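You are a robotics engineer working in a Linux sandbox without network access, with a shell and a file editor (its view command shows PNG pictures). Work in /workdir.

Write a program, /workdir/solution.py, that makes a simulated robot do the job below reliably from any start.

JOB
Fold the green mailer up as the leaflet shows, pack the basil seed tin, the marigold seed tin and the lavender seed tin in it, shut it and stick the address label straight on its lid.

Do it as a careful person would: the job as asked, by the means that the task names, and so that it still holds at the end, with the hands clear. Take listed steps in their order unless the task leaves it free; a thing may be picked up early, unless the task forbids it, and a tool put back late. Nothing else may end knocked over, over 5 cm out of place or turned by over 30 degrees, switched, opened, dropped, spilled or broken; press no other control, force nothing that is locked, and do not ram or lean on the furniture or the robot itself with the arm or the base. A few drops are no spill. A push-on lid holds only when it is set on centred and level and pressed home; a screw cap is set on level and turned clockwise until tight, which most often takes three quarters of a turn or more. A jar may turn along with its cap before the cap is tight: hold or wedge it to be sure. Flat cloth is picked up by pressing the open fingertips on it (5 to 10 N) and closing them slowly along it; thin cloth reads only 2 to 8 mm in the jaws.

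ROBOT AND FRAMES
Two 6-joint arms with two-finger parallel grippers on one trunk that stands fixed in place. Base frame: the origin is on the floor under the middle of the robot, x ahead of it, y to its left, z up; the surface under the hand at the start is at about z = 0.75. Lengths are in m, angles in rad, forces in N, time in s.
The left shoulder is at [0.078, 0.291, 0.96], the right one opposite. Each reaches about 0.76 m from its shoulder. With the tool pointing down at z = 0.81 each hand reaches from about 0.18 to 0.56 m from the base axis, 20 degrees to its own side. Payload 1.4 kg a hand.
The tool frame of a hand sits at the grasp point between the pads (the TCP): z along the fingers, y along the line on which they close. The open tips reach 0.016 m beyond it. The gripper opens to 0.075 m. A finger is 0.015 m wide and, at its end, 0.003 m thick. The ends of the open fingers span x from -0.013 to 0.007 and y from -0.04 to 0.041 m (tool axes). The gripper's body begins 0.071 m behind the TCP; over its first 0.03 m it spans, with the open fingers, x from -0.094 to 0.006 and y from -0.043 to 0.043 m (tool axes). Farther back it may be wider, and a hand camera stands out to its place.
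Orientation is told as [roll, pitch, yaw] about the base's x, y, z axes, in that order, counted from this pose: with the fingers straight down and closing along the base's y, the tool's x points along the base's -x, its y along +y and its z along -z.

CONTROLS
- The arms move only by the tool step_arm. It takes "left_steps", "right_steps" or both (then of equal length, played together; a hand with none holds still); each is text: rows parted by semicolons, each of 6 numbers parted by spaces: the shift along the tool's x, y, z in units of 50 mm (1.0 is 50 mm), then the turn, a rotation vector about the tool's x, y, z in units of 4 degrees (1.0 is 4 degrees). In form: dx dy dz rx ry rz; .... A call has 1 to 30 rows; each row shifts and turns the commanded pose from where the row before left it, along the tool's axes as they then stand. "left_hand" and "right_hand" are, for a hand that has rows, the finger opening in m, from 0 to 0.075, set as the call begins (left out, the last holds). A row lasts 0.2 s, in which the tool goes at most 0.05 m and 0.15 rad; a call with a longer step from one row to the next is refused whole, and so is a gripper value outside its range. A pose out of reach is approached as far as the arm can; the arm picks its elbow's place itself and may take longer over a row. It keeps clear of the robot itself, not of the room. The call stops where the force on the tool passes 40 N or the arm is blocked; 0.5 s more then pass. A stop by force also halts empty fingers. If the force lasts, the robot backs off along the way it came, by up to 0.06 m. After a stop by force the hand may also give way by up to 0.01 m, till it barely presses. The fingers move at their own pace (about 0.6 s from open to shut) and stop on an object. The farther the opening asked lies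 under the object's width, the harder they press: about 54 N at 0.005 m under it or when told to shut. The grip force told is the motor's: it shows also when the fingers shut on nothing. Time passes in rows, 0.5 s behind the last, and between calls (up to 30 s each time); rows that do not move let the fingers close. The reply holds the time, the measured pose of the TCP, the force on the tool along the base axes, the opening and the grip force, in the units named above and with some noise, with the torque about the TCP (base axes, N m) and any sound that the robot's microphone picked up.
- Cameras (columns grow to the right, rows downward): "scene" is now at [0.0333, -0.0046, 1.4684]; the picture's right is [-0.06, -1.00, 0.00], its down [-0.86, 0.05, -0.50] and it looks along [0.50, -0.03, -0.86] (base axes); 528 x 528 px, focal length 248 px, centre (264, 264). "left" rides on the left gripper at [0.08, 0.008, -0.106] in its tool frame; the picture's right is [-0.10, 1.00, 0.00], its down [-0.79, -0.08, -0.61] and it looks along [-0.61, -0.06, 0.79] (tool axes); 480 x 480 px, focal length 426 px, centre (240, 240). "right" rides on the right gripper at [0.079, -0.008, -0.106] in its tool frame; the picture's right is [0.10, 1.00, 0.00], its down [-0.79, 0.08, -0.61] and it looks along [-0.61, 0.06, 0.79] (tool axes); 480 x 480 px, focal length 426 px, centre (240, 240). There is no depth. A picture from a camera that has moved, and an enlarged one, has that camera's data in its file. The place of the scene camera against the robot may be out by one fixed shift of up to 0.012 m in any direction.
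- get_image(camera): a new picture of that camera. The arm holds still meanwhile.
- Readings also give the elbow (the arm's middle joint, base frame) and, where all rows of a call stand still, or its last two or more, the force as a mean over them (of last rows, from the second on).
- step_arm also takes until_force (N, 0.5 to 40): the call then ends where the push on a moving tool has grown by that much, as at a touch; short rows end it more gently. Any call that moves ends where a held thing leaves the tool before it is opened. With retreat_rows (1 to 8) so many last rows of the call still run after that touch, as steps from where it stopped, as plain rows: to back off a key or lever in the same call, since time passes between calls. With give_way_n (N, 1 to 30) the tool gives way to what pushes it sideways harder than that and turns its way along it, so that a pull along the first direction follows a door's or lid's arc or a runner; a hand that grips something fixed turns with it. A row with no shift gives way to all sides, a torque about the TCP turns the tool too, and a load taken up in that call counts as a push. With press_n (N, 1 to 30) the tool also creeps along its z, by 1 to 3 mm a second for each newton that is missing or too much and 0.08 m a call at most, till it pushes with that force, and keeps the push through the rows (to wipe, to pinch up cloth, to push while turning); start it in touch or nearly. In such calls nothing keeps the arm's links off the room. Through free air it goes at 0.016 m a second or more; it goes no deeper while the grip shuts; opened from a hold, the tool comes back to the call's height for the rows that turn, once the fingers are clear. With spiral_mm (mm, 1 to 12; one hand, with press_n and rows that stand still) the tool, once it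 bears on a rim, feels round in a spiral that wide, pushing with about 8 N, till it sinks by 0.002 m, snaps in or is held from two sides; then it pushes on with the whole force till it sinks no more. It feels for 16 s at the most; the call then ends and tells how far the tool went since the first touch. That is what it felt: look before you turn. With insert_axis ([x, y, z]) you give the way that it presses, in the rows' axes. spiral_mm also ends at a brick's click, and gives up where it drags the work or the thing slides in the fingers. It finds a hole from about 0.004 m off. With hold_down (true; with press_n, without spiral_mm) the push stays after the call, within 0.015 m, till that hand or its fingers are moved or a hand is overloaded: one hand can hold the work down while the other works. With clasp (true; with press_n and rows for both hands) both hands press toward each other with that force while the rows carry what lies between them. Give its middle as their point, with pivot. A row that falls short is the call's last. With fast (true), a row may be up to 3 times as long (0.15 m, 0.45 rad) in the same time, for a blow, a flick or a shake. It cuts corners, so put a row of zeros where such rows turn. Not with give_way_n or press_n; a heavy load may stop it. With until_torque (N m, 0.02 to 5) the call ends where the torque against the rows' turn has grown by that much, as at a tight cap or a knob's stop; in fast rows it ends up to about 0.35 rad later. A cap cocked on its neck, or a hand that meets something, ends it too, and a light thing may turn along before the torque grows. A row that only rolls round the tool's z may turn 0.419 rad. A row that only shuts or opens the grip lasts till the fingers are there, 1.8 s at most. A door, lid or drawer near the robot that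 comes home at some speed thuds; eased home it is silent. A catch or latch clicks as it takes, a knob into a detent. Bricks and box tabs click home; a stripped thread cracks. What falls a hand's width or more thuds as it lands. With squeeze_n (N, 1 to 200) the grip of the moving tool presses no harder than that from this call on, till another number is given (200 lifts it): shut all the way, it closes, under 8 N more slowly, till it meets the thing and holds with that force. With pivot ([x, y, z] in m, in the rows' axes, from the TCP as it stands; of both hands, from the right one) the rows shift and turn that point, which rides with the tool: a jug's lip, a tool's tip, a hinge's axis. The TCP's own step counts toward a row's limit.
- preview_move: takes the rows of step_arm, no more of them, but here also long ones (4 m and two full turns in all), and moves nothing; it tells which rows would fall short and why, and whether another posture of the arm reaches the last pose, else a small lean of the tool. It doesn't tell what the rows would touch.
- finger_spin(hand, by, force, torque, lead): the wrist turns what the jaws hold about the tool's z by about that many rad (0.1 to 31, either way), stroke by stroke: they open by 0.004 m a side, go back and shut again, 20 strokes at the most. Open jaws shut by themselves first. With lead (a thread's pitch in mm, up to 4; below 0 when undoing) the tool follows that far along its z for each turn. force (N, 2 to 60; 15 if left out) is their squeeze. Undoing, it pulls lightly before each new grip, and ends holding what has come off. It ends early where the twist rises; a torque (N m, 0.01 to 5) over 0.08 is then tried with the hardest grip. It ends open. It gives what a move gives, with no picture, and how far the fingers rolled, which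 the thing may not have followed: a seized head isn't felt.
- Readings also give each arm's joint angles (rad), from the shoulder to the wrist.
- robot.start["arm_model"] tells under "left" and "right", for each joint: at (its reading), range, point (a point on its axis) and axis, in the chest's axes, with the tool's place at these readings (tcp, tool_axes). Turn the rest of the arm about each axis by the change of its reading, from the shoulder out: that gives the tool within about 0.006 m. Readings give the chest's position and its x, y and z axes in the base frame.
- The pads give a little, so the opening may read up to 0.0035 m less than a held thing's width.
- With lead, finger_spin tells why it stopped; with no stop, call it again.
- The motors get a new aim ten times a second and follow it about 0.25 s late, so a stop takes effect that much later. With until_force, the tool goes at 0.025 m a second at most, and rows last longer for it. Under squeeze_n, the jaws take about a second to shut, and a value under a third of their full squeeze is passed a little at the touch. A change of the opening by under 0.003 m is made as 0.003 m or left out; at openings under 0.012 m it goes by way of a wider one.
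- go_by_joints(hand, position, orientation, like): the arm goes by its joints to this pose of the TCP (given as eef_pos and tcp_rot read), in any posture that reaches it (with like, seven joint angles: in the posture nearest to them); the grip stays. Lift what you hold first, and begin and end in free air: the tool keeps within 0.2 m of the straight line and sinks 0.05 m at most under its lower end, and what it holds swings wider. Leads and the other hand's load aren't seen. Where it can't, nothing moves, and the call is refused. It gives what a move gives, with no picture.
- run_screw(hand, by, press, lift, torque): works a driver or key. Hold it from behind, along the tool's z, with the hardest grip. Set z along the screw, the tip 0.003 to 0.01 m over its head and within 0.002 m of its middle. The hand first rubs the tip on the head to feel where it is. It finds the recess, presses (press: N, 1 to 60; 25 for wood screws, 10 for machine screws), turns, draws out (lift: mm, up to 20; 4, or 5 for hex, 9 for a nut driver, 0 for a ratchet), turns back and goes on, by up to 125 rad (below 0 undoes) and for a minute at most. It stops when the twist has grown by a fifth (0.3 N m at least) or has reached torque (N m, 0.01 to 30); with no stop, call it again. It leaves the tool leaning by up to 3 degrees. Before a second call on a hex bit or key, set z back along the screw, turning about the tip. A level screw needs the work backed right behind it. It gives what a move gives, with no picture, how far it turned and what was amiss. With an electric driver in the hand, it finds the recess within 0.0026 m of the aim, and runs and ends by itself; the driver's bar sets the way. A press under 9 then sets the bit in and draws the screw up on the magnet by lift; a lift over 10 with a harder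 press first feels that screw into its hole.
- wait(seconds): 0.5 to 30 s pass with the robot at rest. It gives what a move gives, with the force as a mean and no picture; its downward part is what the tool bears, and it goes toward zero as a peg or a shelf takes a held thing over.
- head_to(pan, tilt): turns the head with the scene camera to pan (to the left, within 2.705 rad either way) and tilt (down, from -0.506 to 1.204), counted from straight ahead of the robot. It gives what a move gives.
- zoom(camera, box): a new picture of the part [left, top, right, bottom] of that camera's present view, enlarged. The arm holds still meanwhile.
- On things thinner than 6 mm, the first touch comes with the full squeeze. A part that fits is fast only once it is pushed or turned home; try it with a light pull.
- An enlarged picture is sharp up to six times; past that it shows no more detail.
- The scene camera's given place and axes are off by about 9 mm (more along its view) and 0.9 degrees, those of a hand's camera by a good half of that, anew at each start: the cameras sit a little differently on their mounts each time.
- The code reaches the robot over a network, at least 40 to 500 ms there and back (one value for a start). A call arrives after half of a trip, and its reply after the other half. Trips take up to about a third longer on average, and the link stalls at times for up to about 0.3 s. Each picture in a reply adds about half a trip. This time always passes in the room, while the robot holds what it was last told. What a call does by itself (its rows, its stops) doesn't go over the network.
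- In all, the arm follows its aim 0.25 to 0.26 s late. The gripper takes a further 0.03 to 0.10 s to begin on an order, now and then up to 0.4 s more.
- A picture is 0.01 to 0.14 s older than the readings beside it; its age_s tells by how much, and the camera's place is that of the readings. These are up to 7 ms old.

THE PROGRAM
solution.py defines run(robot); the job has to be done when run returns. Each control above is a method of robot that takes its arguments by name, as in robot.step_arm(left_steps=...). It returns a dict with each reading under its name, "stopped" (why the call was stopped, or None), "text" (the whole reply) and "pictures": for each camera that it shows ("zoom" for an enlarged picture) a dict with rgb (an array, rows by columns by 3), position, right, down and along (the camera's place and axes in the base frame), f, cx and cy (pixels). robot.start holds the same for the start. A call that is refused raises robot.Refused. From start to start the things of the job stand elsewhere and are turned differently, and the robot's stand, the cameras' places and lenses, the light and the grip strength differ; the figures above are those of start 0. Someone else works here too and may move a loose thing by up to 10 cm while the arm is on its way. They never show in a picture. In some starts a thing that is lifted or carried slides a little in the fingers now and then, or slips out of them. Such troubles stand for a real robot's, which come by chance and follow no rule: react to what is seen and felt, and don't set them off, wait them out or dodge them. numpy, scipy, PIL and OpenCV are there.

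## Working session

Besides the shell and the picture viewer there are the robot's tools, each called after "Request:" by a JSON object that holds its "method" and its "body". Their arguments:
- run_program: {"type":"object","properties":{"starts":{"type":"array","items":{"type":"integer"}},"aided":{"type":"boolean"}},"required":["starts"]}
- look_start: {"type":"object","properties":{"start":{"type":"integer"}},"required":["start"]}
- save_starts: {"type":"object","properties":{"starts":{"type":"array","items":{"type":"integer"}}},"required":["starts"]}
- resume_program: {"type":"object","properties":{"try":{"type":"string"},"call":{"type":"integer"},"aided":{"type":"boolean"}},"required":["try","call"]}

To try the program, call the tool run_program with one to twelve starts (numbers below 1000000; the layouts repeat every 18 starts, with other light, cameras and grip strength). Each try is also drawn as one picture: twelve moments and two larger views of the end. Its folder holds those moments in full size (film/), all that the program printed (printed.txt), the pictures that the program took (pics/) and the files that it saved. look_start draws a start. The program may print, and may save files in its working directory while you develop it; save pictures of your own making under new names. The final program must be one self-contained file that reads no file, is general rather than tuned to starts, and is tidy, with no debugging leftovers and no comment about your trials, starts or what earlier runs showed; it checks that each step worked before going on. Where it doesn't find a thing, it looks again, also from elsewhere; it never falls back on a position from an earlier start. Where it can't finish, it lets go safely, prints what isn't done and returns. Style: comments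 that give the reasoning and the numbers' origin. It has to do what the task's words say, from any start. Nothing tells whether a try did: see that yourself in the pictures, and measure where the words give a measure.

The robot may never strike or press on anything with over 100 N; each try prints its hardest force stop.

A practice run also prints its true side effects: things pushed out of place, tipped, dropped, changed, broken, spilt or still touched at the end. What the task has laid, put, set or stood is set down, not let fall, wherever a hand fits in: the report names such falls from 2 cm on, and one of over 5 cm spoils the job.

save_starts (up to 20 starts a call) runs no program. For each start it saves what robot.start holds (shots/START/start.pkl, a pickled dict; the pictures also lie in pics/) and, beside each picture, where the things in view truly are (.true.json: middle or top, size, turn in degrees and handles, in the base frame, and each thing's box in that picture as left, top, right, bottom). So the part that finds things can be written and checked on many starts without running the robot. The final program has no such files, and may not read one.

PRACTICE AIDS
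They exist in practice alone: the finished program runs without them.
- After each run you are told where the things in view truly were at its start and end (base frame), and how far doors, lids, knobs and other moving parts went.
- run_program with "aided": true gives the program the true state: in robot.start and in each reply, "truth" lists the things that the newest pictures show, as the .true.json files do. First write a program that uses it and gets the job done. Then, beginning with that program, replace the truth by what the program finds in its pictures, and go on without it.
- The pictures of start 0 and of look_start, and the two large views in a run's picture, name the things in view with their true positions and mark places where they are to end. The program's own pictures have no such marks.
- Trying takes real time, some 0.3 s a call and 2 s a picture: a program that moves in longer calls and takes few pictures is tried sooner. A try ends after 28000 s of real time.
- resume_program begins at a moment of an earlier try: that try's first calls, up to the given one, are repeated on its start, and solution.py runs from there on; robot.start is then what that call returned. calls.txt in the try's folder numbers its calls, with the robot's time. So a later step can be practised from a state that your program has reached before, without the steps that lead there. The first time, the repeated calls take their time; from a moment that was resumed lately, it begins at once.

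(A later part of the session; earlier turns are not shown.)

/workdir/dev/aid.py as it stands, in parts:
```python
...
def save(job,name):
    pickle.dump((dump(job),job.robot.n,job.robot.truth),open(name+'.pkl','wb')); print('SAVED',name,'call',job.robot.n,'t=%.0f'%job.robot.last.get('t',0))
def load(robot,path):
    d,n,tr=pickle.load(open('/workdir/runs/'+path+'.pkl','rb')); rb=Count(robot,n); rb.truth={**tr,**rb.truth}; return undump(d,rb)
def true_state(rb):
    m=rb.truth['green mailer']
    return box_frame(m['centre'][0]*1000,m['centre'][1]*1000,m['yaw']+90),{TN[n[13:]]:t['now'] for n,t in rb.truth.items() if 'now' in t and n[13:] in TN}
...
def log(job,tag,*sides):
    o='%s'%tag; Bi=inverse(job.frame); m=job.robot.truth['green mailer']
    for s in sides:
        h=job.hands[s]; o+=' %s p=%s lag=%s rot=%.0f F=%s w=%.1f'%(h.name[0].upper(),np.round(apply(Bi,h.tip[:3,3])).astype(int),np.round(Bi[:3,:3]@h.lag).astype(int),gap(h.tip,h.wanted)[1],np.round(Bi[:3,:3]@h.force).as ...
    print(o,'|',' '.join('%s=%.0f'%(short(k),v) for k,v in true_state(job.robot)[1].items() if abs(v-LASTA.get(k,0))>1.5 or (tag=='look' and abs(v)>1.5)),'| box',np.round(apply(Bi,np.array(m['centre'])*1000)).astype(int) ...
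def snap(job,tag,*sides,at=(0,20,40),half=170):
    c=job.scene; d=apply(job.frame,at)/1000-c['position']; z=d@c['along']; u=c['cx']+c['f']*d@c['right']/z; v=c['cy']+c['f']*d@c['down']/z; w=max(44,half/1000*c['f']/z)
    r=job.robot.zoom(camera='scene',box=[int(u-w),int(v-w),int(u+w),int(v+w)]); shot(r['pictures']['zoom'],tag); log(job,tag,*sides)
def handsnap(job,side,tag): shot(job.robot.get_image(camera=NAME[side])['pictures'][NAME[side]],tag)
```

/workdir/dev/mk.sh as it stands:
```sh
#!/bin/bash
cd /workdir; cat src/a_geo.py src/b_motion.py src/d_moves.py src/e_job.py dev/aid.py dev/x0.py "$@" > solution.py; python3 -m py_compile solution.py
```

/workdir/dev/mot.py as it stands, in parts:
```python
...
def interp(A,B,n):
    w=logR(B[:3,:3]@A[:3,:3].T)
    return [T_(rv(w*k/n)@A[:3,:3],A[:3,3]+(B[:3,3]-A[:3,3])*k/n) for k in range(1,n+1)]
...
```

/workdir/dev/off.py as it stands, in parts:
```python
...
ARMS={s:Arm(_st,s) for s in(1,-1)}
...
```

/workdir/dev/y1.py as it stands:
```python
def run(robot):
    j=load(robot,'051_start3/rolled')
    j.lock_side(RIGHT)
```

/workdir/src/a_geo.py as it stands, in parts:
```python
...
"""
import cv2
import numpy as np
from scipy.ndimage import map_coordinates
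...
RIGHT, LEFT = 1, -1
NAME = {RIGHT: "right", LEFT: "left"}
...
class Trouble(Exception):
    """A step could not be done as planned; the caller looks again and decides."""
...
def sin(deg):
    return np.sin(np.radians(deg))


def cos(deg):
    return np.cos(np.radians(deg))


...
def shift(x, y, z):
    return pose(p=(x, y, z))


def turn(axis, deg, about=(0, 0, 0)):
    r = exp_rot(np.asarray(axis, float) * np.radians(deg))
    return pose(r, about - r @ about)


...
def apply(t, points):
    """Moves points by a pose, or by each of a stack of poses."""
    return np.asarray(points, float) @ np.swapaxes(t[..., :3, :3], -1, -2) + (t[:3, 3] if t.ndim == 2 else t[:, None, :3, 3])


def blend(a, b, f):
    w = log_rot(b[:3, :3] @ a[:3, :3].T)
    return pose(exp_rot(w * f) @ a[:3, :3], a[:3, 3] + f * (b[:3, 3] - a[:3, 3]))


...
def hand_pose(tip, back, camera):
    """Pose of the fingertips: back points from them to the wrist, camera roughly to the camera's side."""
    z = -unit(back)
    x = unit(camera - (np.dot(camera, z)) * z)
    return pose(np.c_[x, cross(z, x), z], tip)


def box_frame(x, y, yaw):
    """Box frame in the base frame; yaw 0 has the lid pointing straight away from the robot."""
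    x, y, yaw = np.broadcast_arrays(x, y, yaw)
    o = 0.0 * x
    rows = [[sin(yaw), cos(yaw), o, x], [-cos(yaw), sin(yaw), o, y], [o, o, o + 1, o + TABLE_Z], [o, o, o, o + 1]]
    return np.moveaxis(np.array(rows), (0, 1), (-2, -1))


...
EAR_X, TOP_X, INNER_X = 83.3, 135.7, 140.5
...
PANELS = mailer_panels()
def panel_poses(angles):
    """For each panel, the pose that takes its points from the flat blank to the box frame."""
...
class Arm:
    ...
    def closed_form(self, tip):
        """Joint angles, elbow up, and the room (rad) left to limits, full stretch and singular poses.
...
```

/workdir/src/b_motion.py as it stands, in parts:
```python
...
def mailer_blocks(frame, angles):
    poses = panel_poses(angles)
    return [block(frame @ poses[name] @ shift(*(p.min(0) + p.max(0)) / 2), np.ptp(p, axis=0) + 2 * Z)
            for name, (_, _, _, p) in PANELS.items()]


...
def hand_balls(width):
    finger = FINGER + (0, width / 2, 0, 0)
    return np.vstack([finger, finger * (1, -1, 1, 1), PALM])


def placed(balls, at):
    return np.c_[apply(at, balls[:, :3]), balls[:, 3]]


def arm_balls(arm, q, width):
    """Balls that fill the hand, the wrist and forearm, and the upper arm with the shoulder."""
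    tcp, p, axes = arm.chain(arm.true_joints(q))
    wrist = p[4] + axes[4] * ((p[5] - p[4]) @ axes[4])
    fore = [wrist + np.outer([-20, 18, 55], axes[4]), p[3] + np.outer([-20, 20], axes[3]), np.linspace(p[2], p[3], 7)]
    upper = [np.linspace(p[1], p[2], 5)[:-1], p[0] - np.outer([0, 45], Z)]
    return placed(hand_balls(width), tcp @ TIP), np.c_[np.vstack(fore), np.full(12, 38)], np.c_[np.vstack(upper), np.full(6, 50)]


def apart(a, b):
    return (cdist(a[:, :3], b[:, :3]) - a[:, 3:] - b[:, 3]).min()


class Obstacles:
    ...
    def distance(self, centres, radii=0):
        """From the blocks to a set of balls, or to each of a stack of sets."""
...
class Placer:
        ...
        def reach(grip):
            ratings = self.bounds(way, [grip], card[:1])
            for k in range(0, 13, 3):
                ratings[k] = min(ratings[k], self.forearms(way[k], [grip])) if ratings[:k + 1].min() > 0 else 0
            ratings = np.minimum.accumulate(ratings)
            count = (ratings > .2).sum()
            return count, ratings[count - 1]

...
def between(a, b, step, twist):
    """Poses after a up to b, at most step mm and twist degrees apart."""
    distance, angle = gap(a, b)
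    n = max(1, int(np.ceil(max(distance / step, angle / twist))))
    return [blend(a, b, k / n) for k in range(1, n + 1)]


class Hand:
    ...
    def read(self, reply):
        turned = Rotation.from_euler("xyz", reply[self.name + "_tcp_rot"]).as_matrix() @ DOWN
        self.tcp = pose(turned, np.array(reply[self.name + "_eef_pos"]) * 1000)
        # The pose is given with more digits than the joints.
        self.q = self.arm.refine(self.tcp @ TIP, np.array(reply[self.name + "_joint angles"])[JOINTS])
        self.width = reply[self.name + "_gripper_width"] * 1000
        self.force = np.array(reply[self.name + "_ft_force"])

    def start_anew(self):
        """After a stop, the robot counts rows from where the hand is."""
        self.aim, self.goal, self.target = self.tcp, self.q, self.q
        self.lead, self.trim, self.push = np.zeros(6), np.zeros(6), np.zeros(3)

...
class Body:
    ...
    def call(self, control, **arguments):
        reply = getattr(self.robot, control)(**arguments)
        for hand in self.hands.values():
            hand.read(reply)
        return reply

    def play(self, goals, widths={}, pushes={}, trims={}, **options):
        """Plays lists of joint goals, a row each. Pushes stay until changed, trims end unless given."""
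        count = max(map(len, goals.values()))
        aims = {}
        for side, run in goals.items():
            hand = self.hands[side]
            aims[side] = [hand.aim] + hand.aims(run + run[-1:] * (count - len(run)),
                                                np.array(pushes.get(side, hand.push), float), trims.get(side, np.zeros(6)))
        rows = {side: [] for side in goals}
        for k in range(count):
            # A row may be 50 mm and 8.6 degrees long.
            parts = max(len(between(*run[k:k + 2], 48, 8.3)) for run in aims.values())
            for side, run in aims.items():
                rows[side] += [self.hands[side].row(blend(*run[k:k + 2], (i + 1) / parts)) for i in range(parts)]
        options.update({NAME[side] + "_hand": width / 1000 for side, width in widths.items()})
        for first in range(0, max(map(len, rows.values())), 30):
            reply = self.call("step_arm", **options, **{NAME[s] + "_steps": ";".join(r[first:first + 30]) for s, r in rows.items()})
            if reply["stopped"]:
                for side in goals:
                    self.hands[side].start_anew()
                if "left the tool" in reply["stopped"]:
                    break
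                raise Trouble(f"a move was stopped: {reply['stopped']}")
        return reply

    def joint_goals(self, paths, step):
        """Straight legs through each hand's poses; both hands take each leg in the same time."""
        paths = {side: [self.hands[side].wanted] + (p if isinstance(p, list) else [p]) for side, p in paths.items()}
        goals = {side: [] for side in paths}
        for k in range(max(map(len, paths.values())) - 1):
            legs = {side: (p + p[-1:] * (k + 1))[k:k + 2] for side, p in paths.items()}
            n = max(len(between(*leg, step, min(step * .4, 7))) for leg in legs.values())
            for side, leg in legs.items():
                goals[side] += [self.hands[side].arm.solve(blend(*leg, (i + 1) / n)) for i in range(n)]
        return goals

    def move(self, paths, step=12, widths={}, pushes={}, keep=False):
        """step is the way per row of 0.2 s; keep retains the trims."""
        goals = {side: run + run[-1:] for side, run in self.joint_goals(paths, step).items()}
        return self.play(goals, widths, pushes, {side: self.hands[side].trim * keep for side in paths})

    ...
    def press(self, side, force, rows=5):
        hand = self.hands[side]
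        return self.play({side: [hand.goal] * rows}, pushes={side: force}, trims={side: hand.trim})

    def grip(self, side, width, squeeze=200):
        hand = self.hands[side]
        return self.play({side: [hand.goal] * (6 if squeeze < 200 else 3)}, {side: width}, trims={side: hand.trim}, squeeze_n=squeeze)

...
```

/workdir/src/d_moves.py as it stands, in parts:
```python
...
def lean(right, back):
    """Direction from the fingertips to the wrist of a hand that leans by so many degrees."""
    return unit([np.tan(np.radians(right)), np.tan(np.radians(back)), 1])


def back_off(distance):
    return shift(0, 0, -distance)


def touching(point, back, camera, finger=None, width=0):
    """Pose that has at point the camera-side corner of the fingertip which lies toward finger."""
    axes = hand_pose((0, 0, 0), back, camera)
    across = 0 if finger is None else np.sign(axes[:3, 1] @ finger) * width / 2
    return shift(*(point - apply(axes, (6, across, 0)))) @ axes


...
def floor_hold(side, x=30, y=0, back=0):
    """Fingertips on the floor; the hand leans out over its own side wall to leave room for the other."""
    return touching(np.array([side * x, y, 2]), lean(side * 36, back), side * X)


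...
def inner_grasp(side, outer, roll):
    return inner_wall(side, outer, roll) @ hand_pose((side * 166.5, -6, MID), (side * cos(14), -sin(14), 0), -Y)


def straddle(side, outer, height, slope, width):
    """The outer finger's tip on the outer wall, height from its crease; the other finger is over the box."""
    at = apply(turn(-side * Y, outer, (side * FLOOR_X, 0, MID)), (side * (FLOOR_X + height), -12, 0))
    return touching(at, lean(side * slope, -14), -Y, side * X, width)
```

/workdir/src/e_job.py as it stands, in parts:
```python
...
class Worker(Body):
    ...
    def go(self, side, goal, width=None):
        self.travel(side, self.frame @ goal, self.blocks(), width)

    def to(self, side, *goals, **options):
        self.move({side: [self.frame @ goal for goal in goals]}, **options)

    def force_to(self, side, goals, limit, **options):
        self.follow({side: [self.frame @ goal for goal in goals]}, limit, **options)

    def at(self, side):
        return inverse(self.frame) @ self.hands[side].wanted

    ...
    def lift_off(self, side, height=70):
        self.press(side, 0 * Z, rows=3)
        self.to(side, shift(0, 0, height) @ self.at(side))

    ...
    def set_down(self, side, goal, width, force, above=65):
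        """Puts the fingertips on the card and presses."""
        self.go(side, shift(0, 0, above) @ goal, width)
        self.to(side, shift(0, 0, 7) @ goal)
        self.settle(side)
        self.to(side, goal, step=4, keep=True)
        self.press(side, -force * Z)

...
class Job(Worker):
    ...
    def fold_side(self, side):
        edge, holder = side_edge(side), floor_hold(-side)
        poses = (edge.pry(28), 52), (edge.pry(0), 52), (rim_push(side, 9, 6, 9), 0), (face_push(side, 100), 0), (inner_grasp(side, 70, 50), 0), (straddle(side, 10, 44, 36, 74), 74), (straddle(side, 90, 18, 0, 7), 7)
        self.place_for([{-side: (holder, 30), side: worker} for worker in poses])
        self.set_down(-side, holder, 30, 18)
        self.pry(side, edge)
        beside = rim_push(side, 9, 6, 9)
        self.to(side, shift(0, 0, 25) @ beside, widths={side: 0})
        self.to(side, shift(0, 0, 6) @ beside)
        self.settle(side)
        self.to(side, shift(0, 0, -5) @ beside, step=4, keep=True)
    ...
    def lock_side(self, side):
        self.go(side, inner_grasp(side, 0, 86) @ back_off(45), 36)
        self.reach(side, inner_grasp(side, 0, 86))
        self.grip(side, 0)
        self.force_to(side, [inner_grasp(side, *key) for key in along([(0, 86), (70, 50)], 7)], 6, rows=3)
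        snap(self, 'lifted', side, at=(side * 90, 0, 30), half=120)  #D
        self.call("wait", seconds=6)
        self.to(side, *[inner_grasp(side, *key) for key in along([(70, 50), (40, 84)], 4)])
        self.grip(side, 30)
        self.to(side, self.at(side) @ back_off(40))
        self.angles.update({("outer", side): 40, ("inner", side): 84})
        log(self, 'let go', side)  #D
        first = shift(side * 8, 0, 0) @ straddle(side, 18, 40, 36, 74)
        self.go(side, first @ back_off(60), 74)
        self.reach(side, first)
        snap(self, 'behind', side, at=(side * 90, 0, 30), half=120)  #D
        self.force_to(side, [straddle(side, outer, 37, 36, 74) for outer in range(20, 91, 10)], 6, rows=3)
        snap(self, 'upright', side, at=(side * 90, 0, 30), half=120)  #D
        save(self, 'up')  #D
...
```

```bash
cd /workdir && python3 - <<'E'
s=open('src/b_motion.py').read()
i=s.index('        count = max(map(len, goals.values()))\n        aims = {}'); j=s.index('    def joint_goals')
s=s[:i]+'''        count = max(map(len, goals.values()))
        aims = {side: self.hands[side].aims(run + run[-1:] * (count - len(run)), np.array(pushes.get(side, self.hands[side].push), float),
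                                            trims.get(side, np.zeros(6))) for side, run in goals.items()}
        options.update({NAME[side] + "_hand": width / 1000 for side, width in widths.items()})
        while count:
            rows, numbers = {side: [] for side in aims}, []
            for k in range(count):
                # A call has up to 30 rows, each up to 50 mm and 8.6 degrees long.
                legs = {side: (self.hands[side].aim, run[k]) for side, run in aims.items()}
                parts = max(len(between(*leg, 48, 8.3)) for leg in legs.values())
                if len(numbers) + parts > 30:
                    break
                numbers += [k] * parts
                for side, leg in legs.items():
                    rows[side] += [self.hands[side].row(blend(*leg, (i + 1) / parts)) for i in range(parts)]
            stop = self.call("step_arm", **options, **{NAME[side] + "_steps": ";".join(run) for side, run in rows.items()})["stopped"]
            done = numbers[-1] + 1
            if stop and "left the tool" in stop:
                # Card that gives way in the jaws ends the call as well. Both hands then lose their aims.
                row = re.search(r"row (\\d+)", stop)
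                done = numbers[min(int(row[1]), len(numbers)) - 1] if row else 0
                for side, hand in self.hands.items():
                    aims.setdefault(side, [hand.aim] * count)
                    hand.aim = hand.tcp
            elif stop:
                for hand in self.hands.values():
                    hand.start_anew()
                raise Trouble(f"a move was stopped: {stop}")
            aims, count = {side: run[done:] for side, run in aims.items()}, count - done

'''+s[j:]
s=s.replace("        return self.play(","        self.play(")
open('src/b_motion.py','w').write(s)
s=open('src/a_geo.py').read()
s=s.replace("import cv2\n","import re\n\nimport cv2\n")
open('src/a_geo.py','w').write(s)
s=open('src/e_job.py').read()
s=s.replace("(70, 50)","(62, 46)").replace("side, 70, 50","side, 62, 46").replace("(40, 84)","(30, 80)").replace('''("outer", side): 40, ("inner", side): 84''','''("outer", side): 33, ("inner", side): 80''')
open('src/e_job.py','w').write(s)
open('dev/y1.py','w').write('''def run(robot):
    j=load(robot,'052_start3/sq'); side=RIGHT
    j.hands[LEFT].start_anew()
    j.to(LEFT,floor_hold(LEFT),step=4); j.press(LEFT,-15*Z)
    base=j.at(side)
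    j.grip(side,0,squeeze=18)
    j.press(side,-5*Z)
    log(j,'start',side,LEFT)
    for b in (5,10,15,20):
        j.to(side,turn(-side*Y,b,(side*87,0,51))@base,step=4,keep=True)
        (snap if b%10==0 else log)(j,'tilt %d'%b,side)
    j.to(side,base,step=4)
    log(j,'back',side)
    j.grip(side,30)
    log(j,'open',side)
''')
E
dev/mk.sh dev/y1.py
```

```text
(no output)
```

Request:
{"method": "resume_program", "body": {"try": "052_start3", "call": 443, "aided": true}}

```text
start 3: the program ran to its end; ended at 816 s after 12 calls; force stops 0; side effects: sp mailer is still touched; sp mailer right inner is still touched; picture: runs/053_start3/film.png
truly, at the start (base frame, m): green mailer middle [0.461, -0.066, 0.751], turned -93.0 degrees; basil seed tin middle [0.474, 0.274, 0.782], turned -87.0 degrees; green mailer inside top [0.465, -0.066, 0.752], turned -93.0 degrees; marigold seed tin middle [0.478, 0.198, 0.782], turned -87.0 degrees; lavender seed tin middle [0.55, 0.278, 0.782], turned -87.0 degrees; address label middle [0.524, -0.42, 0.825], turned -90.0 degrees; label feeder middle [0.56, -0.42, 0.787], turned -90.0 degrees; green mailer right inner wall middle [0.453, -0.231, 0.751], turned to 0.0 degrees (shut 90.0, open 0.0); green mailer right front ear middle [0.379, -0.168, 0.751], turned to -0.0 degrees (shut 90.0, open 0.0); green mailer right wall top middle [0.454, -0.204, 0.751], turned to 0.0 degrees (shut 90.0, open 0.0); seed tin tray middle [0.514, 0.238, 0.765], turned -87.0 degrees; green mailer right outer wall middle [0.455, -0.177, 0.751], turned to -0.0 degrees (shut 90.0, open 0.0); tomato seed tin middle [0.554, 0.202, 0.782], turned -87.0 degrees; green mailer right back ear middle [0.532, -0.176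, 0.751], turned to 0.0 degrees (shut 90.0, open 0.0)
truly, at the end (base frame, m): green mailer middle [0.379, -0.091, 0.751], turned -98.0 degrees; green mailer inside top [0.383, -0.091, 0.752], turned -98.0 degrees; green mailer right outer wall middle [0.368, -0.176, 0.776], turned to 89.5 degrees (shut 90.0, open 0.0); green mailer right inner wall middle [0.369, -0.165, 0.781], turned to 119.8 degrees (shut 90.0, open 0.0); green mailer right front ear middle [0.337, -0.169, 0.775], turned to 89.5 degrees (shut 90.0, open 0.0); green mailer right wall top middle [0.368, -0.175, 0.803], turned to 42.1 degrees (shut 90.0, open 0.0); green mailer right back ear middle [0.401, -0.178, 0.777], turned to 89.4 degrees (shut 90.0, open 0.0); green mailer left back ear middle [0.424, -0.016, 0.777], turned to 97.7 degrees (shut 90.0, open 0.0); green mailer left front ear middle [0.36, -0.003, 0.775], turned to 88.4 degrees (shut 90.0, open 0.0); green mailer back wall middle [0.435, -0.099, 0.776], turned to 83.3 degrees (shut 90.0, open 0.0); green mailer front wall middle [0.326, -0.084, 0.776], turned to 88.6 degrees (shut 90.0, open 0.0); green mailer left outer wall middle [0.395, 0.019, 0.751], turned to 0.1 degrees (shut 90.0, open 0.0); green mailer left wall top middle [0.398, 0.046, 0.751], turned to 0.0 degrees (shut 90.0, open 0.0); green mailer lid middle [0.478, -0.104, 0.835], turned to -42.5 degrees (shut 90.0, open 0.0); green mailer right lid wing middle [0.466, -0.2, 0.836], turned to 0.8 degrees (shut 90.0, open 0.0); green mailer left lid wing middle [0.492, -0.01, 0.836], turned to 0.1 degrees (shut 90.0, open 0.0)
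truly, parts that move: green mailer right inner wall turns from 90 (shut) to 0 (open) degrees: 0 at the start, 0 to 138.8 on the way, 119.8 at the end; green mailer right front ear turns from 90 (shut) to 0 (open) degrees: -0 at the start, -0 to 91.8 on the way, 89.5 at the end; green mailer right wall top turns from 90 (shut) to 0 (open) degrees: 0 at the start, -0.4 to 58.7 on the way, 42.1 at the end; green mailer right outer wall turns from 90 (shut) to 0 (open) degrees: -0 at the start, -0 to 90.6 on the way, 89.5 at the end; green mailer right back ear turns from 90 (shut) to 0 (open) degrees: 0 at the start, 0 to 90.9 on the way, 89.4 at the end; green mailer left back ear turns from 90 (shut) to 0 (open) degrees: 97.8 at the start, 97.7 to 97.8 on the way, 97.7 at the end; green mailer left front ear turns from 90 (shut) to 0 (open) degrees: 88.5 at the start, 88.4 to 88.5 on the way, 88.4 at the end; green mailer back wall turns from 90 (shut) to 0 (open) degrees: 83.4 at the start, 82.6 to 83.4 on the way, 83.3 at the end
start R p=[85 -6 20] lag=[-2  1  1] rot=0 F=[1 1 8] w=5.8 L p=[-27  -4   3] lag=[1 3 2] rot=1 F=[ 0  1 19] w=29.9 | Ri=126 Rfe=90 Rt=53 Ro=90 Rbe=90 Lfe=88 Lbe=98 front=89 back=83 lid=-42 tuck=5 | box [-1 -1  1] yaw -8 tilt 0
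tilt 5 R p=[85 -6 21] lag=[1 1 0] rot=1 F=[ 3 -1  7] w=6.5 | Rt=55 | box [-1 -1  1] yaw -8 tilt 0
tilt 10 R p=[85 -6 20] lag=[3 0 1] rot=2 F=[ 2 -1  8] w=8.3 | Ri=123 | box [-1 -1  1] yaw -8 tilt 0
tilt 15 R p=[86 -6 20] lag=[5 0 1] rot=3 F=[ 4 -2  7] w=10.8 | Rt=57 | box [-1 -1  1] yaw -8 tilt 0
   SAYS 452 the right forearm leant on something, up to 6 N
tilt 20 R p=[87 -6 21] lag=[7 1 1] rot=5 F=[ 4 -3  6] w=12.6 | Ri=121 | box [-1 -1  1] yaw -8 tilt 0
   SAYS 454 the right forearm leant on something, up to 6 N
back R p=[85 -5 19] lag=[-2  0  2] rot=1 F=[-1  1  4] w=5.8 | Ri=125 Rt=54 | box [-1 -1  1] yaw -8 tilt 0
open R p=[ 86 -11  17] lag=[-3  5  4] rot=1 F=[-1  1  0] w=29.9 | Ri=120 Rt=42 | box [-1 -1  1] yaw -8 tilt 0
```

```bash
cd /workdir && cat > dev/y1.py <<'E'
def ridge_press(side, outer, top, slope):
    at = apply(panel_poses({("outer", side): outer, ("top", side): top})["top", side], (side * INNER_X, 0, 0))
    return hand_pose(at, lean(side * slope, -8), side * X) @ shift(3, 0, 0)
def run(robot):
    j=load(robot,'052_start3/sq'); side=RIGHT
    j.hands[LEFT].start_anew()
    j.to(LEFT,floor_hold(LEFT),step=4); j.press(LEFT,-15*Z)
    j.grip(side,30); j.lift_off(side,70)
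    snap(j,'free',side,at=(90,0,30),half=120)
    a=true_state(j.robot)[1]; j.angles.update(a); o,t=a['outer',1],a['top',1]
    first=ridge_press(side,o,t,85-o)
    j.go(side,first@back_off(40),0); j.reach(side,first)
    def inward(o,f): return j.frame[:3,:3]@np.array([-side*cos(o),0,-sin(o)])*f
    j.press(side,inward(o,6))
    snap(j,'on elbow',side,at=(90,0,30),half=120)
    for k in np.linspace(o,90,5)[1:]:
        j.force_to(side,[ridge_press(side,k,t,max(85-k,0))],4,step=5,rows=3,pushes={side:inward(k,6)})
        log(j,'o%d'%k,side)
    for f in (10,15,20,25,30):
        j.press(side,-f*Z)
        (snap if f%10==0 else log)(j,'f%d'%f,side)
    handsnap(j,LEFT,'L')
    j.lift_off(side,40)
    snap(j,'off',side,at=(90,0,30),half=120)
E
dev/mk.sh dev/y1.py
```

```text
(no output)
```

Request:
{"method": "resume_program", "body": {"try": "052_start3", "call": 443, "aided": true}}

```text
start 3: the program crashed; ended at 830 s after 24 calls; force stops 0; side effects: sp mailer is still touched; picture: runs/054_start3/film.png
truly, at the start (base frame, m): green mailer middle [0.461, -0.066, 0.751], turned -93.0 degrees; basil seed tin middle [0.474, 0.274, 0.782], turned -87.0 degrees; green mailer inside top [0.465, -0.066, 0.752], turned -93.0 degrees; marigold seed tin middle [0.478, 0.198, 0.782], turned -87.0 degrees; lavender seed tin middle [0.55, 0.278, 0.782], turned -87.0 degrees; address label middle [0.524, -0.42, 0.825], turned -90.0 degrees; label feeder middle [0.56, -0.42, 0.787], turned -90.0 degrees; green mailer right inner wall middle [0.453, -0.231, 0.751], turned to 0.0 degrees (shut 90.0, open 0.0); green mailer right front ear middle [0.379, -0.168, 0.751], turned to -0.0 degrees (shut 90.0, open 0.0); green mailer right wall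 top middle [0.454, -0.204, 0.751], turned to 0.0 degrees (shut 90.0, open 0.0); seed tin tray middle [0.514, 0.238, 0.765], turned -87.0 degrees; green mailer right outer wall middle [0.455, -0.177, 0.751], turned to -0.0 degrees (shut 90.0, open 0.0); tomato seed tin middle [0.554, 0.202, 0.782], turned -87.0 degrees; green mailer right back ear middle [0.532, -0.176, 0.751], turned to 0.0 degrees (shut 90.0, open 0.0)
truly, at the end (base frame, m): green mailer middle [0.38, -0.091, 0.751], turned -98.0 degrees; green mailer inside top [0.384, -0.091, 0.752], turned -98.0 degrees; green mailer right inner wall middle [0.367, -0.183, 0.8], turned to 88.2 degrees (shut 90.0, open 0.0); green mailer right wall top middle [0.364, -0.207, 0.793], turned to 27.9 degrees (shut 90.0, open 0.0); green mailer right outer wall middle [0.366, -0.191, 0.771], turned to 52.1 degrees (shut 90.0, open 0.0); green mailer right front ear middle [0.338, -0.169, 0.775], turned to 90.4 degrees (shut 90.0, open 0.0); green mailer left back ear middle [0.424, -0.016, 0.777], turned to 97.7 degrees (shut 90.0, open 0.0); green mailer right back ear middle [0.401, -0.179, 0.777], turned to 87.9 degrees (shut 90.0, open 0.0); green mailer left front ear middle [0.36, -0.003, 0.775], turned to 88.4 degrees (shut 90.0, open 0.0); green mailer back wall middle [0.435, -0.099, 0.776], turned to 83.3 degrees (shut 90.0, open 0.0); green mailer front wall middle [0.326, -0.083, 0.776], turned to 88.5 degrees (shut 90.0, open 0.0); green mailer left outer wall middle [0.395, 0.019, 0.751], turned to 0.1 degrees (shut 90.0, open 0.0); green mailer left wall top middle [0.398, 0.046, 0.751], turned to 0.0 degrees (shut 90.0, open 0.0); green mailer right lid wing middle [0.466, -0.199, 0.836], turned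 to 0.8 degrees (shut 90.0, open 0.0); green mailer lid middle [0.478, -0.104, 0.835], turned to -42.5 degrees (shut 90.0, open 0.0); green mailer left lid wing middle [0.492, -0.01, 0.836], turned to 0.1 degrees (shut 90.0, open 0.0)
truly, parts that move: green mailer right inner wall turns from 90 (shut) to 0 (open) degrees: 0 at the start, 0 to 127.1 on the way, 88.2 at the end; green mailer right front ear turns from 90 (shut) to 0 (open) degrees: -0 at the start, -0 to 90.4 on the way, 90.4 at the end; green mailer right wall top turns from 90 (shut) to 0 (open) degrees: 0 at the start, 0 to 52.4 on the way, 27.9 at the end; green mailer right outer wall turns from 90 (shut) to 0 (open) degrees: -0 at the start, -0 to 90.5 on the way, 52.1 at the end; green mailer right back ear turns from 90 (shut) to 0 (open) degrees: 0 at the start, 0 to 113.2 on the way, 87.9 at the end; green mailer left back ear turns from 90 (shut) to 0 (open) degrees: 97.7 at the start, 97.7 to 97.7 on the way, 97.7 at the end; green mailer left front ear turns from 90 (shut) to 0 (open) degrees: 88.4 at the start, 88.4 to 88.4 on the way, 88.4 at the end; green mailer back wall turns from 90 (shut) to 0 (open) degrees: 83.2 at the start, 83.1 to 84 on the way, 83.3 at the end
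free R p=[85 -7 90] lag=[-2  1  1] rot=0 F=[ 0  0 -1] w=30.2 | Ri=87 Rfe=90 Rt=27 Ro=52 Rbe=90 Lfe=88 Lbe=98 front=89 back=83 lid=-42 tuck=5 | box [-1 -1  1] yaw -8 tilt 0
on elbow R p=[124  -6  39] lag=[-3  6  4] rot=2 F=[6 0 8] w=0.0 | Ri=81 Rt=37 Ro=48 Rbe=87 | box [-1 -1  1] yaw -8 tilt 0
o61 R p=[112  -5  48] lag=[1 5 0] rot=1 F=[ 5 -3  9] w=0.0 | Ri=74 Rt=40 Ro=62 Rbe=96 | box [-1 -1  1] yaw -8 tilt 0
o71 R p=[108  -4  51] lag=[-2  4  1] rot=1 F=[ 4 -4  8] w=0.0 | Ro=67 Rbe=113 | box [-1  0  1] yaw -8 tilt 0
o80 R p=[89 -3 55] lag=[8 3 0] rot=2 F=[ 1 -5  8] w=0.0 | Rt=44 Ro=90 Rbe=96 | box [-1  0  1] yaw -8 tilt 0
o90 R p=[97 -4 57] lag=[-10   4  -2] rot=2 F=[ 8 -4 12] w=0.0 | Ri=78 Rt=28 Ro=54 Rbe=88 | box [-1  0  1] yaw -8 tilt 0
f10 R p=[97 -5 56] lag=[-9  5  0] rot=2 F=[ 7 -2 16] w=0.0 |  | box [-1  0  1] yaw -8 tilt 0
f15 R p=[96 -8 53] lag=[-8  8  3] rot=3 F=[ 8 -2 21] w=0.0 | Ri=85 | box [-1  0  1] yaw -8 tilt 0
   SAYS 467 stopped in row 5 (right hand): the arm was blocked (hand on the other arm); the commanded pose is now the measured one
Traceback (most recent call last):
  File "solution.py", line 1188, in run
    j.press(side,-f*Z)
    ~~~~~~~^^^^^^^^^^^
  File "solution.py", line 624, in press
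    self.play({side: [hand.goal] * rows}, pushes={side: force}, trims={side: hand.trim})
    ~~~~~~~~~^^^^^^^^^^^^^^^^^^^^^^^^^^^^^^^^^^^^^^^^^^^^^^^^^^^^^^^^^^^^^^^^^^^^^^^^^^^
  File "solution.py", line 588, in play
    raise Trouble(f"a move was stopped: {stop}")
<run_path>.Trouble: a move was stopped: stopped in row 5 (right hand): the arm was blocked (hand on the other arm); the commanded pose is now the measured one
```

View /workdir/runs/054_start3/m0.png

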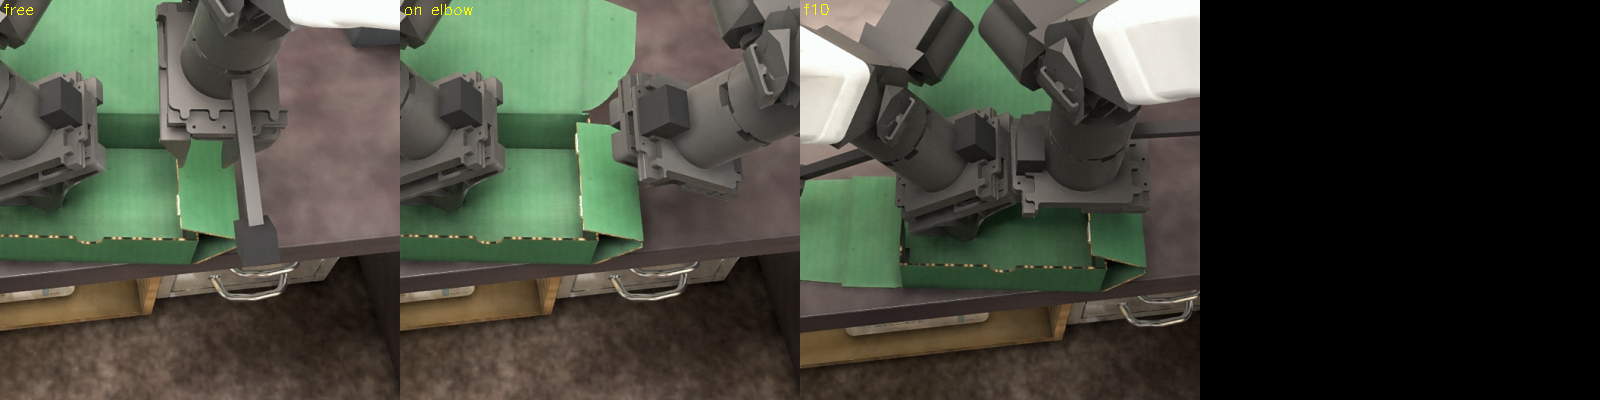

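```bash
cd /workdir && sed -n 1,75p dev/chk.py | cut -c1-230; ls runs/054_start3/film
```

```text
# offline geometry checks (dev only)
import sys,pickle,json; sys.path.insert(0,'/workdir/src')
from a_geo import *
_st=pickle.load(open('/workdir/shots/3/start.pkl','rb'))
ARMS={s:Arm(_st,s) for s in(1,-1)}
def boxv(x,y,z): return np.array([(a,b,c) for a in x for b in y for c in z],float)
def cyl(a,b,r,n=10):
    a,b=np.array(a,float),np.array(b,float); d=unit(b-a); u=unit(cross(d,[.3,.5,.8])); v=cross(d,u)
    t=np.arange(n)*2*np.pi/n; c=r*(np.outer(np.cos(t),u)+np.outer(np.sin(t),v)); return np.vstack([a+c,b+c])
HN=['f-0','f-1','f-2','f+0','f+1','f+2','rail','body','motor','stalk','cam','j5','j4','link','fore','upper']
def hand_parts(w,side):
    o=[]; sg=-side
    for s in(-1,1):
        def sec(z,x0,t): return [(x,s*(w/2+y),z) for x in(6,x0) for y in(0,t)]
        o+=[np.array(sec(0,-5.5,2)+sec(-28,-30,6.5)),np.array(sec(-28,-30,6.5)+sec(-54,-52,16.7)),np.array(sec(-54,-52,16.7)+sec(-66,-95,22)+sec(-78,-95,27))]
    b=max(45,w/2+32)
    return o+[boxv((-95,6),(-b,b),(-78,-92)),boxv((-95,6),(-45,45),(-92,-107)),cyl((-44,0,-107),(-44,0,-160),29),boxv((-20,80),(sg*8-6,sg*8+6),(-130,-142)),boxv((72,100),(sg*8-14,sg*8+14),(-118,-152))]
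def arm_parts(side,q,w,arm=None):
    T,P,A=(arm or ARMS[side]).chain(q); T=T@TIP
    o=[apply(T,v) for v in hand_parts(w,side)]
    c5=P[4]+A[4]*((P[5]-P[4])@A[4])
    o+=[cyl(c5-A[4]*30,c5+A[4]*70,32),cyl(P[3]-A[3]*36,P[3]+A[3]*36,34),cyl(P[3],P[4],30),cyl(P[2],P[3],38),cyl(P[1],P[2],38)]
    return dict(zip(HN,o))
def box_parts(B,ang):
    ps=panel_poses(ang); return {str(n):apply(B@ps[n],np.vstack([v[3]+Z,v[3]-Z])) for n,v in PANELS.items()}
def gjk(A,B):
    v=A.mean(0)-B.mean(0); lo=0
    for _ in range(80):
        w=A[np.argmin(A@v)]-B[np.argmax(B@v)]; n=np.linalg.norm(v)
        if n<.05: break
        lo=max(lo,w@v/n)
        if n-lo<.3: break
        d=w-v; v=v+d*np.clip(-v@d/(d@d),0,1)
    return lo
def dist(P1,P2,cut=50):
    best=(cut,None,None); b2={j:(b.min(0),b.max(0)) for j,b in P2.items()}
    for i,a in P1.items():
        lo,hi=a.min(0),a.max(0)
        for j,b in P2.items():
            if np.linalg.norm(np.maximum(0,np.maximum(lo-b2[j][1],b2[j][0]-hi)))>=best[0]: continue
            d=gjk(a,b)
            if d<best[0]: best=(round(float(d),1),i,j)
    return best
# layouts: mailer x,y,yaw ; tray x,y ; label x,y
LAY={}
TR={0:(450,290),2:(450,290),4:(390,130),5:(450,150),6:(510,335),8:(565,330),12:(495,195),14:(395,190),15:(395,190)}
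LB={6:(524,-320),8:(574,-320)}
for s in range(18):
    d={}
    for c in('scene','left','right'):
        for t in json.load(open(f'/workdir/shots/{s}/pics/000_{c}.true.json'))['things']: d[t['name']]=t
    m=d['green mailer']; g=lambda n:tuple(np.array(d[n]['centre'][:2])*1000)
    LAY[s]=dict(box=(*g('green mailer'),m['yaw']+90),tray=g('seed tin tray') if 'seed tin tray' in d else TR[s],label=g('address label') if 'address label' in d else LB[s])
    LAY[s]['edge']=LAY[s]['label'][0]-215
def env_parts(L):
    tx,ty=L['tray']; lx,ly=L['label']; e=L['edge']
    return dict(table=boxv((e,1200),(-1200,1200),(720,750)),tray=boxv((tx-88,tx+88),(ty-88,ty+88),(750,791)),feeder=boxv((lx-23,lx+95),(ly-60,ly+60),(750,825)),label=boxv((lx-48,lx),(ly-30,ly+30),(822,826)),
        leaflet=np.vstack([boxv((e+415,e+418),(ly+130,ly+570),(750,751)),boxv((e+500,e+503),(ly+130,ly+570),(1040,1041))]),pole=cyl((0,0,0),(0,0,1400),42))
def draw(groups,ctr,views=('top','front','right'),S=1.0,N=500,B=None):
    ims=[]; R=np.eye(3) if B is None else B[:3,:3]@turn(Z,90)[:3,:3]
    for v in views:
        M=np.array({'top':([0,-1,0],[-1,0,0],[0,0,1]),'front':([0,-1,0],[0,0,-1],[-1,0,0]),'right':([1,0,0],[0,0,-1],[0,-1,0])}[v],float)@R.T
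        im=np.full((N,N,3),255,np.uint8); parts=[(p,c) for g,c in groups for p in g.values()]
        for p,col in sorted(parts,key=lambda a:(a[0]@M[2]).mean()):
            uv=((p-ctr)@M[:2].T*S+N/2).astype(np.int32); hl=cv2.convexHull(uv); ov=im.copy(); cv2.fillPoly(ov,[hl],col); im=cv2.addWeighted(ov,.5,im,.5,0); cv2.polylines(im,[hl],True,(0,0,0))
        ims.append(im)
    return np.hstack(ims)
if __name__=='__main__':
    a=ARMS[1]; rng=np.random.default_rng(0); e=0
    for i in range(200):
        q=rng.uniform([-1,0,.6,-1,.5,-2],[1,1.2,2.5,1.4,2.6,2]); q2,room=a.closed_form(a.chain(q)[0]@TIP)
        if room>0: e=max(e,np.abs(q-q2).max())
    print(e,a.wrist,a.upper,a.fore,a.knuckle,a.foot,a.shoulder)
    import time; t=time.time(); [a.closed_form(a.tool) for i in range(1000)]; print(time.time()-t); T=a.tip(q*0+[0,.5,1.5,1,1.5,0]); t=time.time(); [a.solve(T) for i in range(100)]; print(time.time()-t)
    for s in LAY: print(s,{k:np.round(v).tolist() for k,v in LAY[s].items()})
00_795s.png
01_795s.png
02_795s.png
03_795s.png
04_795s.png
05_795s.png
06_830s.png
07_830s.png
08_830s.png
09_830s.png
10_830s.png
11_830s.png
```

```bash
cd /workdir && cat >> src/d_moves.py <<'E'


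def ridge_press(side, swing, height):
    """The inner finger keeps the rolled wall shut with its straight edge, while the open hand swings
    round it by so many degrees until the other finger stands over the wall's ridge."""
    back = lean(side * np.interp(swing, [0, 80], [0, -4]), np.interp(swing, [0, 60], [-14, -28]))
    return touching(np.array([side * 80.5, -18, height]), back, (side * sin(swing), -cos(swing), 0), (-side, -1, 0), 58)
E
cat > /tmp/a.py <<'E'
exec(open('/workdir/dev/off.py').read())
for sw in (0,20,40,60,70,75,80,85):
    T=ridge_press(1,sw,34); print(sw,'A',apply(T,[(6,-29,0),(6,29,0),(-5.5,29,0),(-5.5,-29,0)]).round(0).tolist())
s=1
base=dict(front=88,back=83,lid=-42,tuck=5); base.update({(w+' ear',k):90 for w in('front','back') for k in(1,-1)})
done={**base,('outer',-1):90,('top',-1):90,('inner',-1):90}
Bx=Obstacles([b for n,b in zip(PANELS,mailer_blocks(np.eye(4),done)) if n!='floor'])
W=[(inner_grasp(1,62,46),0),(inner_grasp(1,30,80),30),(straddle(1,90,37,36,74),74),(straddle(1,90,18,0,7),7)]+[(ridge_press(1,a,30),58) for a in(0,40,80)]
F=box_frame(380,-92,-7)
WB=[arm_balls(ARMS[1],ARMS[1].closed_form(F@T)[0],w) for T,w in W]
print([round(ARMS[1].closed_form(F@T)[1],2) for T,w in W])
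res=[]
for x,y,lx,ly,az in itertools.product((10,20,30,40),(-25,-12,0,12),(25,32,39,46),(-20,-10,0,10),(0,20,40,60,90)):
    T=touching(np.array([-x,y,2]),lean(-lx,ly),(-sin(az),-cos(az),0)); b=placed(hand_balls(0),T)
    c=Bx.distance(b[:,:3],b[:,3])
    if c<6: continue
    q,room=ARMS[-1].closed_form(F@T); H=arm_balls(ARMS[-1],q,0)
    hh=min(apart(H[0],w[0]) for w in WB); ff=min(min(apart(H[1],np.vstack(w)),apart(H[0],w[1])) for w in WB)
    res.append((round(min(c*2,hh*1.3,ff/2),1),x,y,lx,ly,az,round(c),round(hh),round(ff),round(room,2)))
for r in sorted(res)[::-1][:14]: print(r)
# the contact seen in run 053
T=turn(-Y,20,(87,0,51))@straddle(1,90,18,0,7); H=arm_balls(ARMS[-1],ARMS[-1].closed_form(F@floor_hold(-1))[0],30); w=arm_balls(ARMS[1],ARMS[1].closed_form(F@T)[0],7)
print([[round(apart(a,b)) for b in H] for a in w])
E
python3 /tmp/a.py | sed 's/np.float64//g'
```

```text
0 A [[138.0, -18.0, 34.0], [80.0, -18.0, 34.0], [80.0, -7.0, 37.0], [138.0, -7.0, 37.0]]
20 A [[135.0, 2.0, 42.0], [80.0, -18.0, 34.0], [76.0, -8.0, 37.0], [130.0, 12.0, 45.0]]
40 A [[123.0, 18.0, 51.0], [80.0, -18.0, 34.0], [73.0, -10.0, 37.0], [115.0, 26.0, 54.0]]
60 A [[107.0, 27.0, 59.0], [80.0, -18.0, 34.0], [70.0, -13.0, 36.0], [96.0, 32.0, 61.0]]
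70 A [[98.0, 30.0, 61.0], [80.0, -18.0, 34.0], [70.0, -15.0, 35.0], [87.0, 34.0, 62.0]]
75 A [[94.0, 31.0, 61.0], [80.0, -18.0, 34.0], [69.0, -15.0, 35.0], [83.0, 34.0, 62.0]]
80 A [[89.0, 32.0, 61.0], [80.0, -18.0, 34.0], [69.0, -16.0, 34.0], [78.0, 34.0, 62.0]]
85 A [[85.0, 33.0, 61.0], [80.0, -18.0, 34.0], [69.0, -17.0, 34.0], [74.0, 34.0, 61.0]]
[(0.75), (0.84), (0.75), (0.91), (0.85), (0.83), (0.81)]
((-6.8), 20, -12, 25, -10, 20, 6, -5, 30, (1.06))
((-12.3), 20, 0, 25, -20, 20, 8, -9, 26, (1.19))
((-12.5), 10, 12, 25, -20, 20, 9, -10, 20, (1.1))
((-14.2), 20, -25, 25, -10, 20, 7, -11, 28, (1.08))
((-14.2), 10, -12, 25, -10, 20, 10, -11, 22, (1.02))
((-15.4), 30, 12, 25, -10, 40, 10, -12, 33, (0.95))
((-16.7), 20, -12, 25, -20, 20, 8, -13, 20, (1.2))
((-18.5), 20, -25, 25, -20, 20, 8, -14, 10, (1.21))
((-18.6), 30, -12, 25, 0, 40, 6, -14, 32, (0.85))
((-18.9), 20, 12, 25, -10, 40, 10, -15, 25, (0.91))
((-19.3), 30, 0, 39, 10, 90, 7, -15, 45, (0.68))
((-20.6), 20, 0, 46, 0, 90, 7, -16, 41, (0.67))
((-21.4), 10, 12, 25, -10, 40, 10, -16, 18, (0.87))
((-21.6), 10, -12, 25, 0, 40, 6, -17, 13, (0.77))
[[5, 49, 323], [22, 16, 264], [273, 245, 329]]
```

```bash
cd /workdir && python3 - <<'E'
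s=open('src/b_motion.py').read()
s=s.replace("np.c_[np.vstack(fore), np.full(12, 38)]","np.c_[np.vstack(fore), [44, 46, 50, 44, 44] + [38] * 7]")
open('src/b_motion.py','w').write(s)
E
cat > dev/y1.py <<'E'
def run(robot):
    j=load(robot,'052_start3/sq'); side=RIGHT
    j.hands[LEFT].start_anew(); j.angles.update({("outer", side): 90, ("top", side): 90, ("inner", side): 90})
    j.press(side,-4*Z)
    j.lift_off(LEFT,75)
    j.set_down(LEFT,floor_hold(LEFT,125),30,12)
    save(j,'far')
    j.press(side,0*Z,rows=2)
    j.grip(side,12)
    j.to(side,ridge_press(side,0,34)@shift(0,23,0),step=5)
    log(j,'up',side,LEFT)
    for w in (26,42,58):
        j.to(side,ridge_press(side,0,34)@shift(0,29-w/2,0),step=8,widths={side:w})
        log(j,'w%d'%w,side)
    for a in (20,40,60,82):
        j.force_to(side,[ridge_press(side,a,35)],5,rows=3)
        (snap if a>30 else log)(j,'swing %d'%a,side,at=(90,0,30),half=120) if a>30 else log(j,'swing %d'%a,side)
    j.press(side,3*side*j.frame[:3,0])
    log(j,'pushing',side)
    save(j,'swung')
    j.to(side,ridge_press(side,82,26),step=3,keep=True)
    log(j,'down',side)
    for f in (8,14,20,26):
        j.press(side,-f*Z+3*side*j.frame[:3,0])
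        log(j,'f%d'%f,side)
    snap(j,'pressed',side,at=(90,0,30),half=120)
    j.lift_off(side,50)
    snap(j,'off',side,at=(90,0,30),half=120)
E
dev/mk.sh dev/y1.py; cat > /tmp/a.py <<'E'
exec(open('/workdir/dev/off.py').read())
print(apply(ridge_press(1,0,34)@shift(0,23,0),[(6,-6,0),(6,6,0)]))
E
python3 /tmp/a.py
```

```text
[[ 92.5 -18.   34. ]
 [ 80.5 -18.   34. ]]
```

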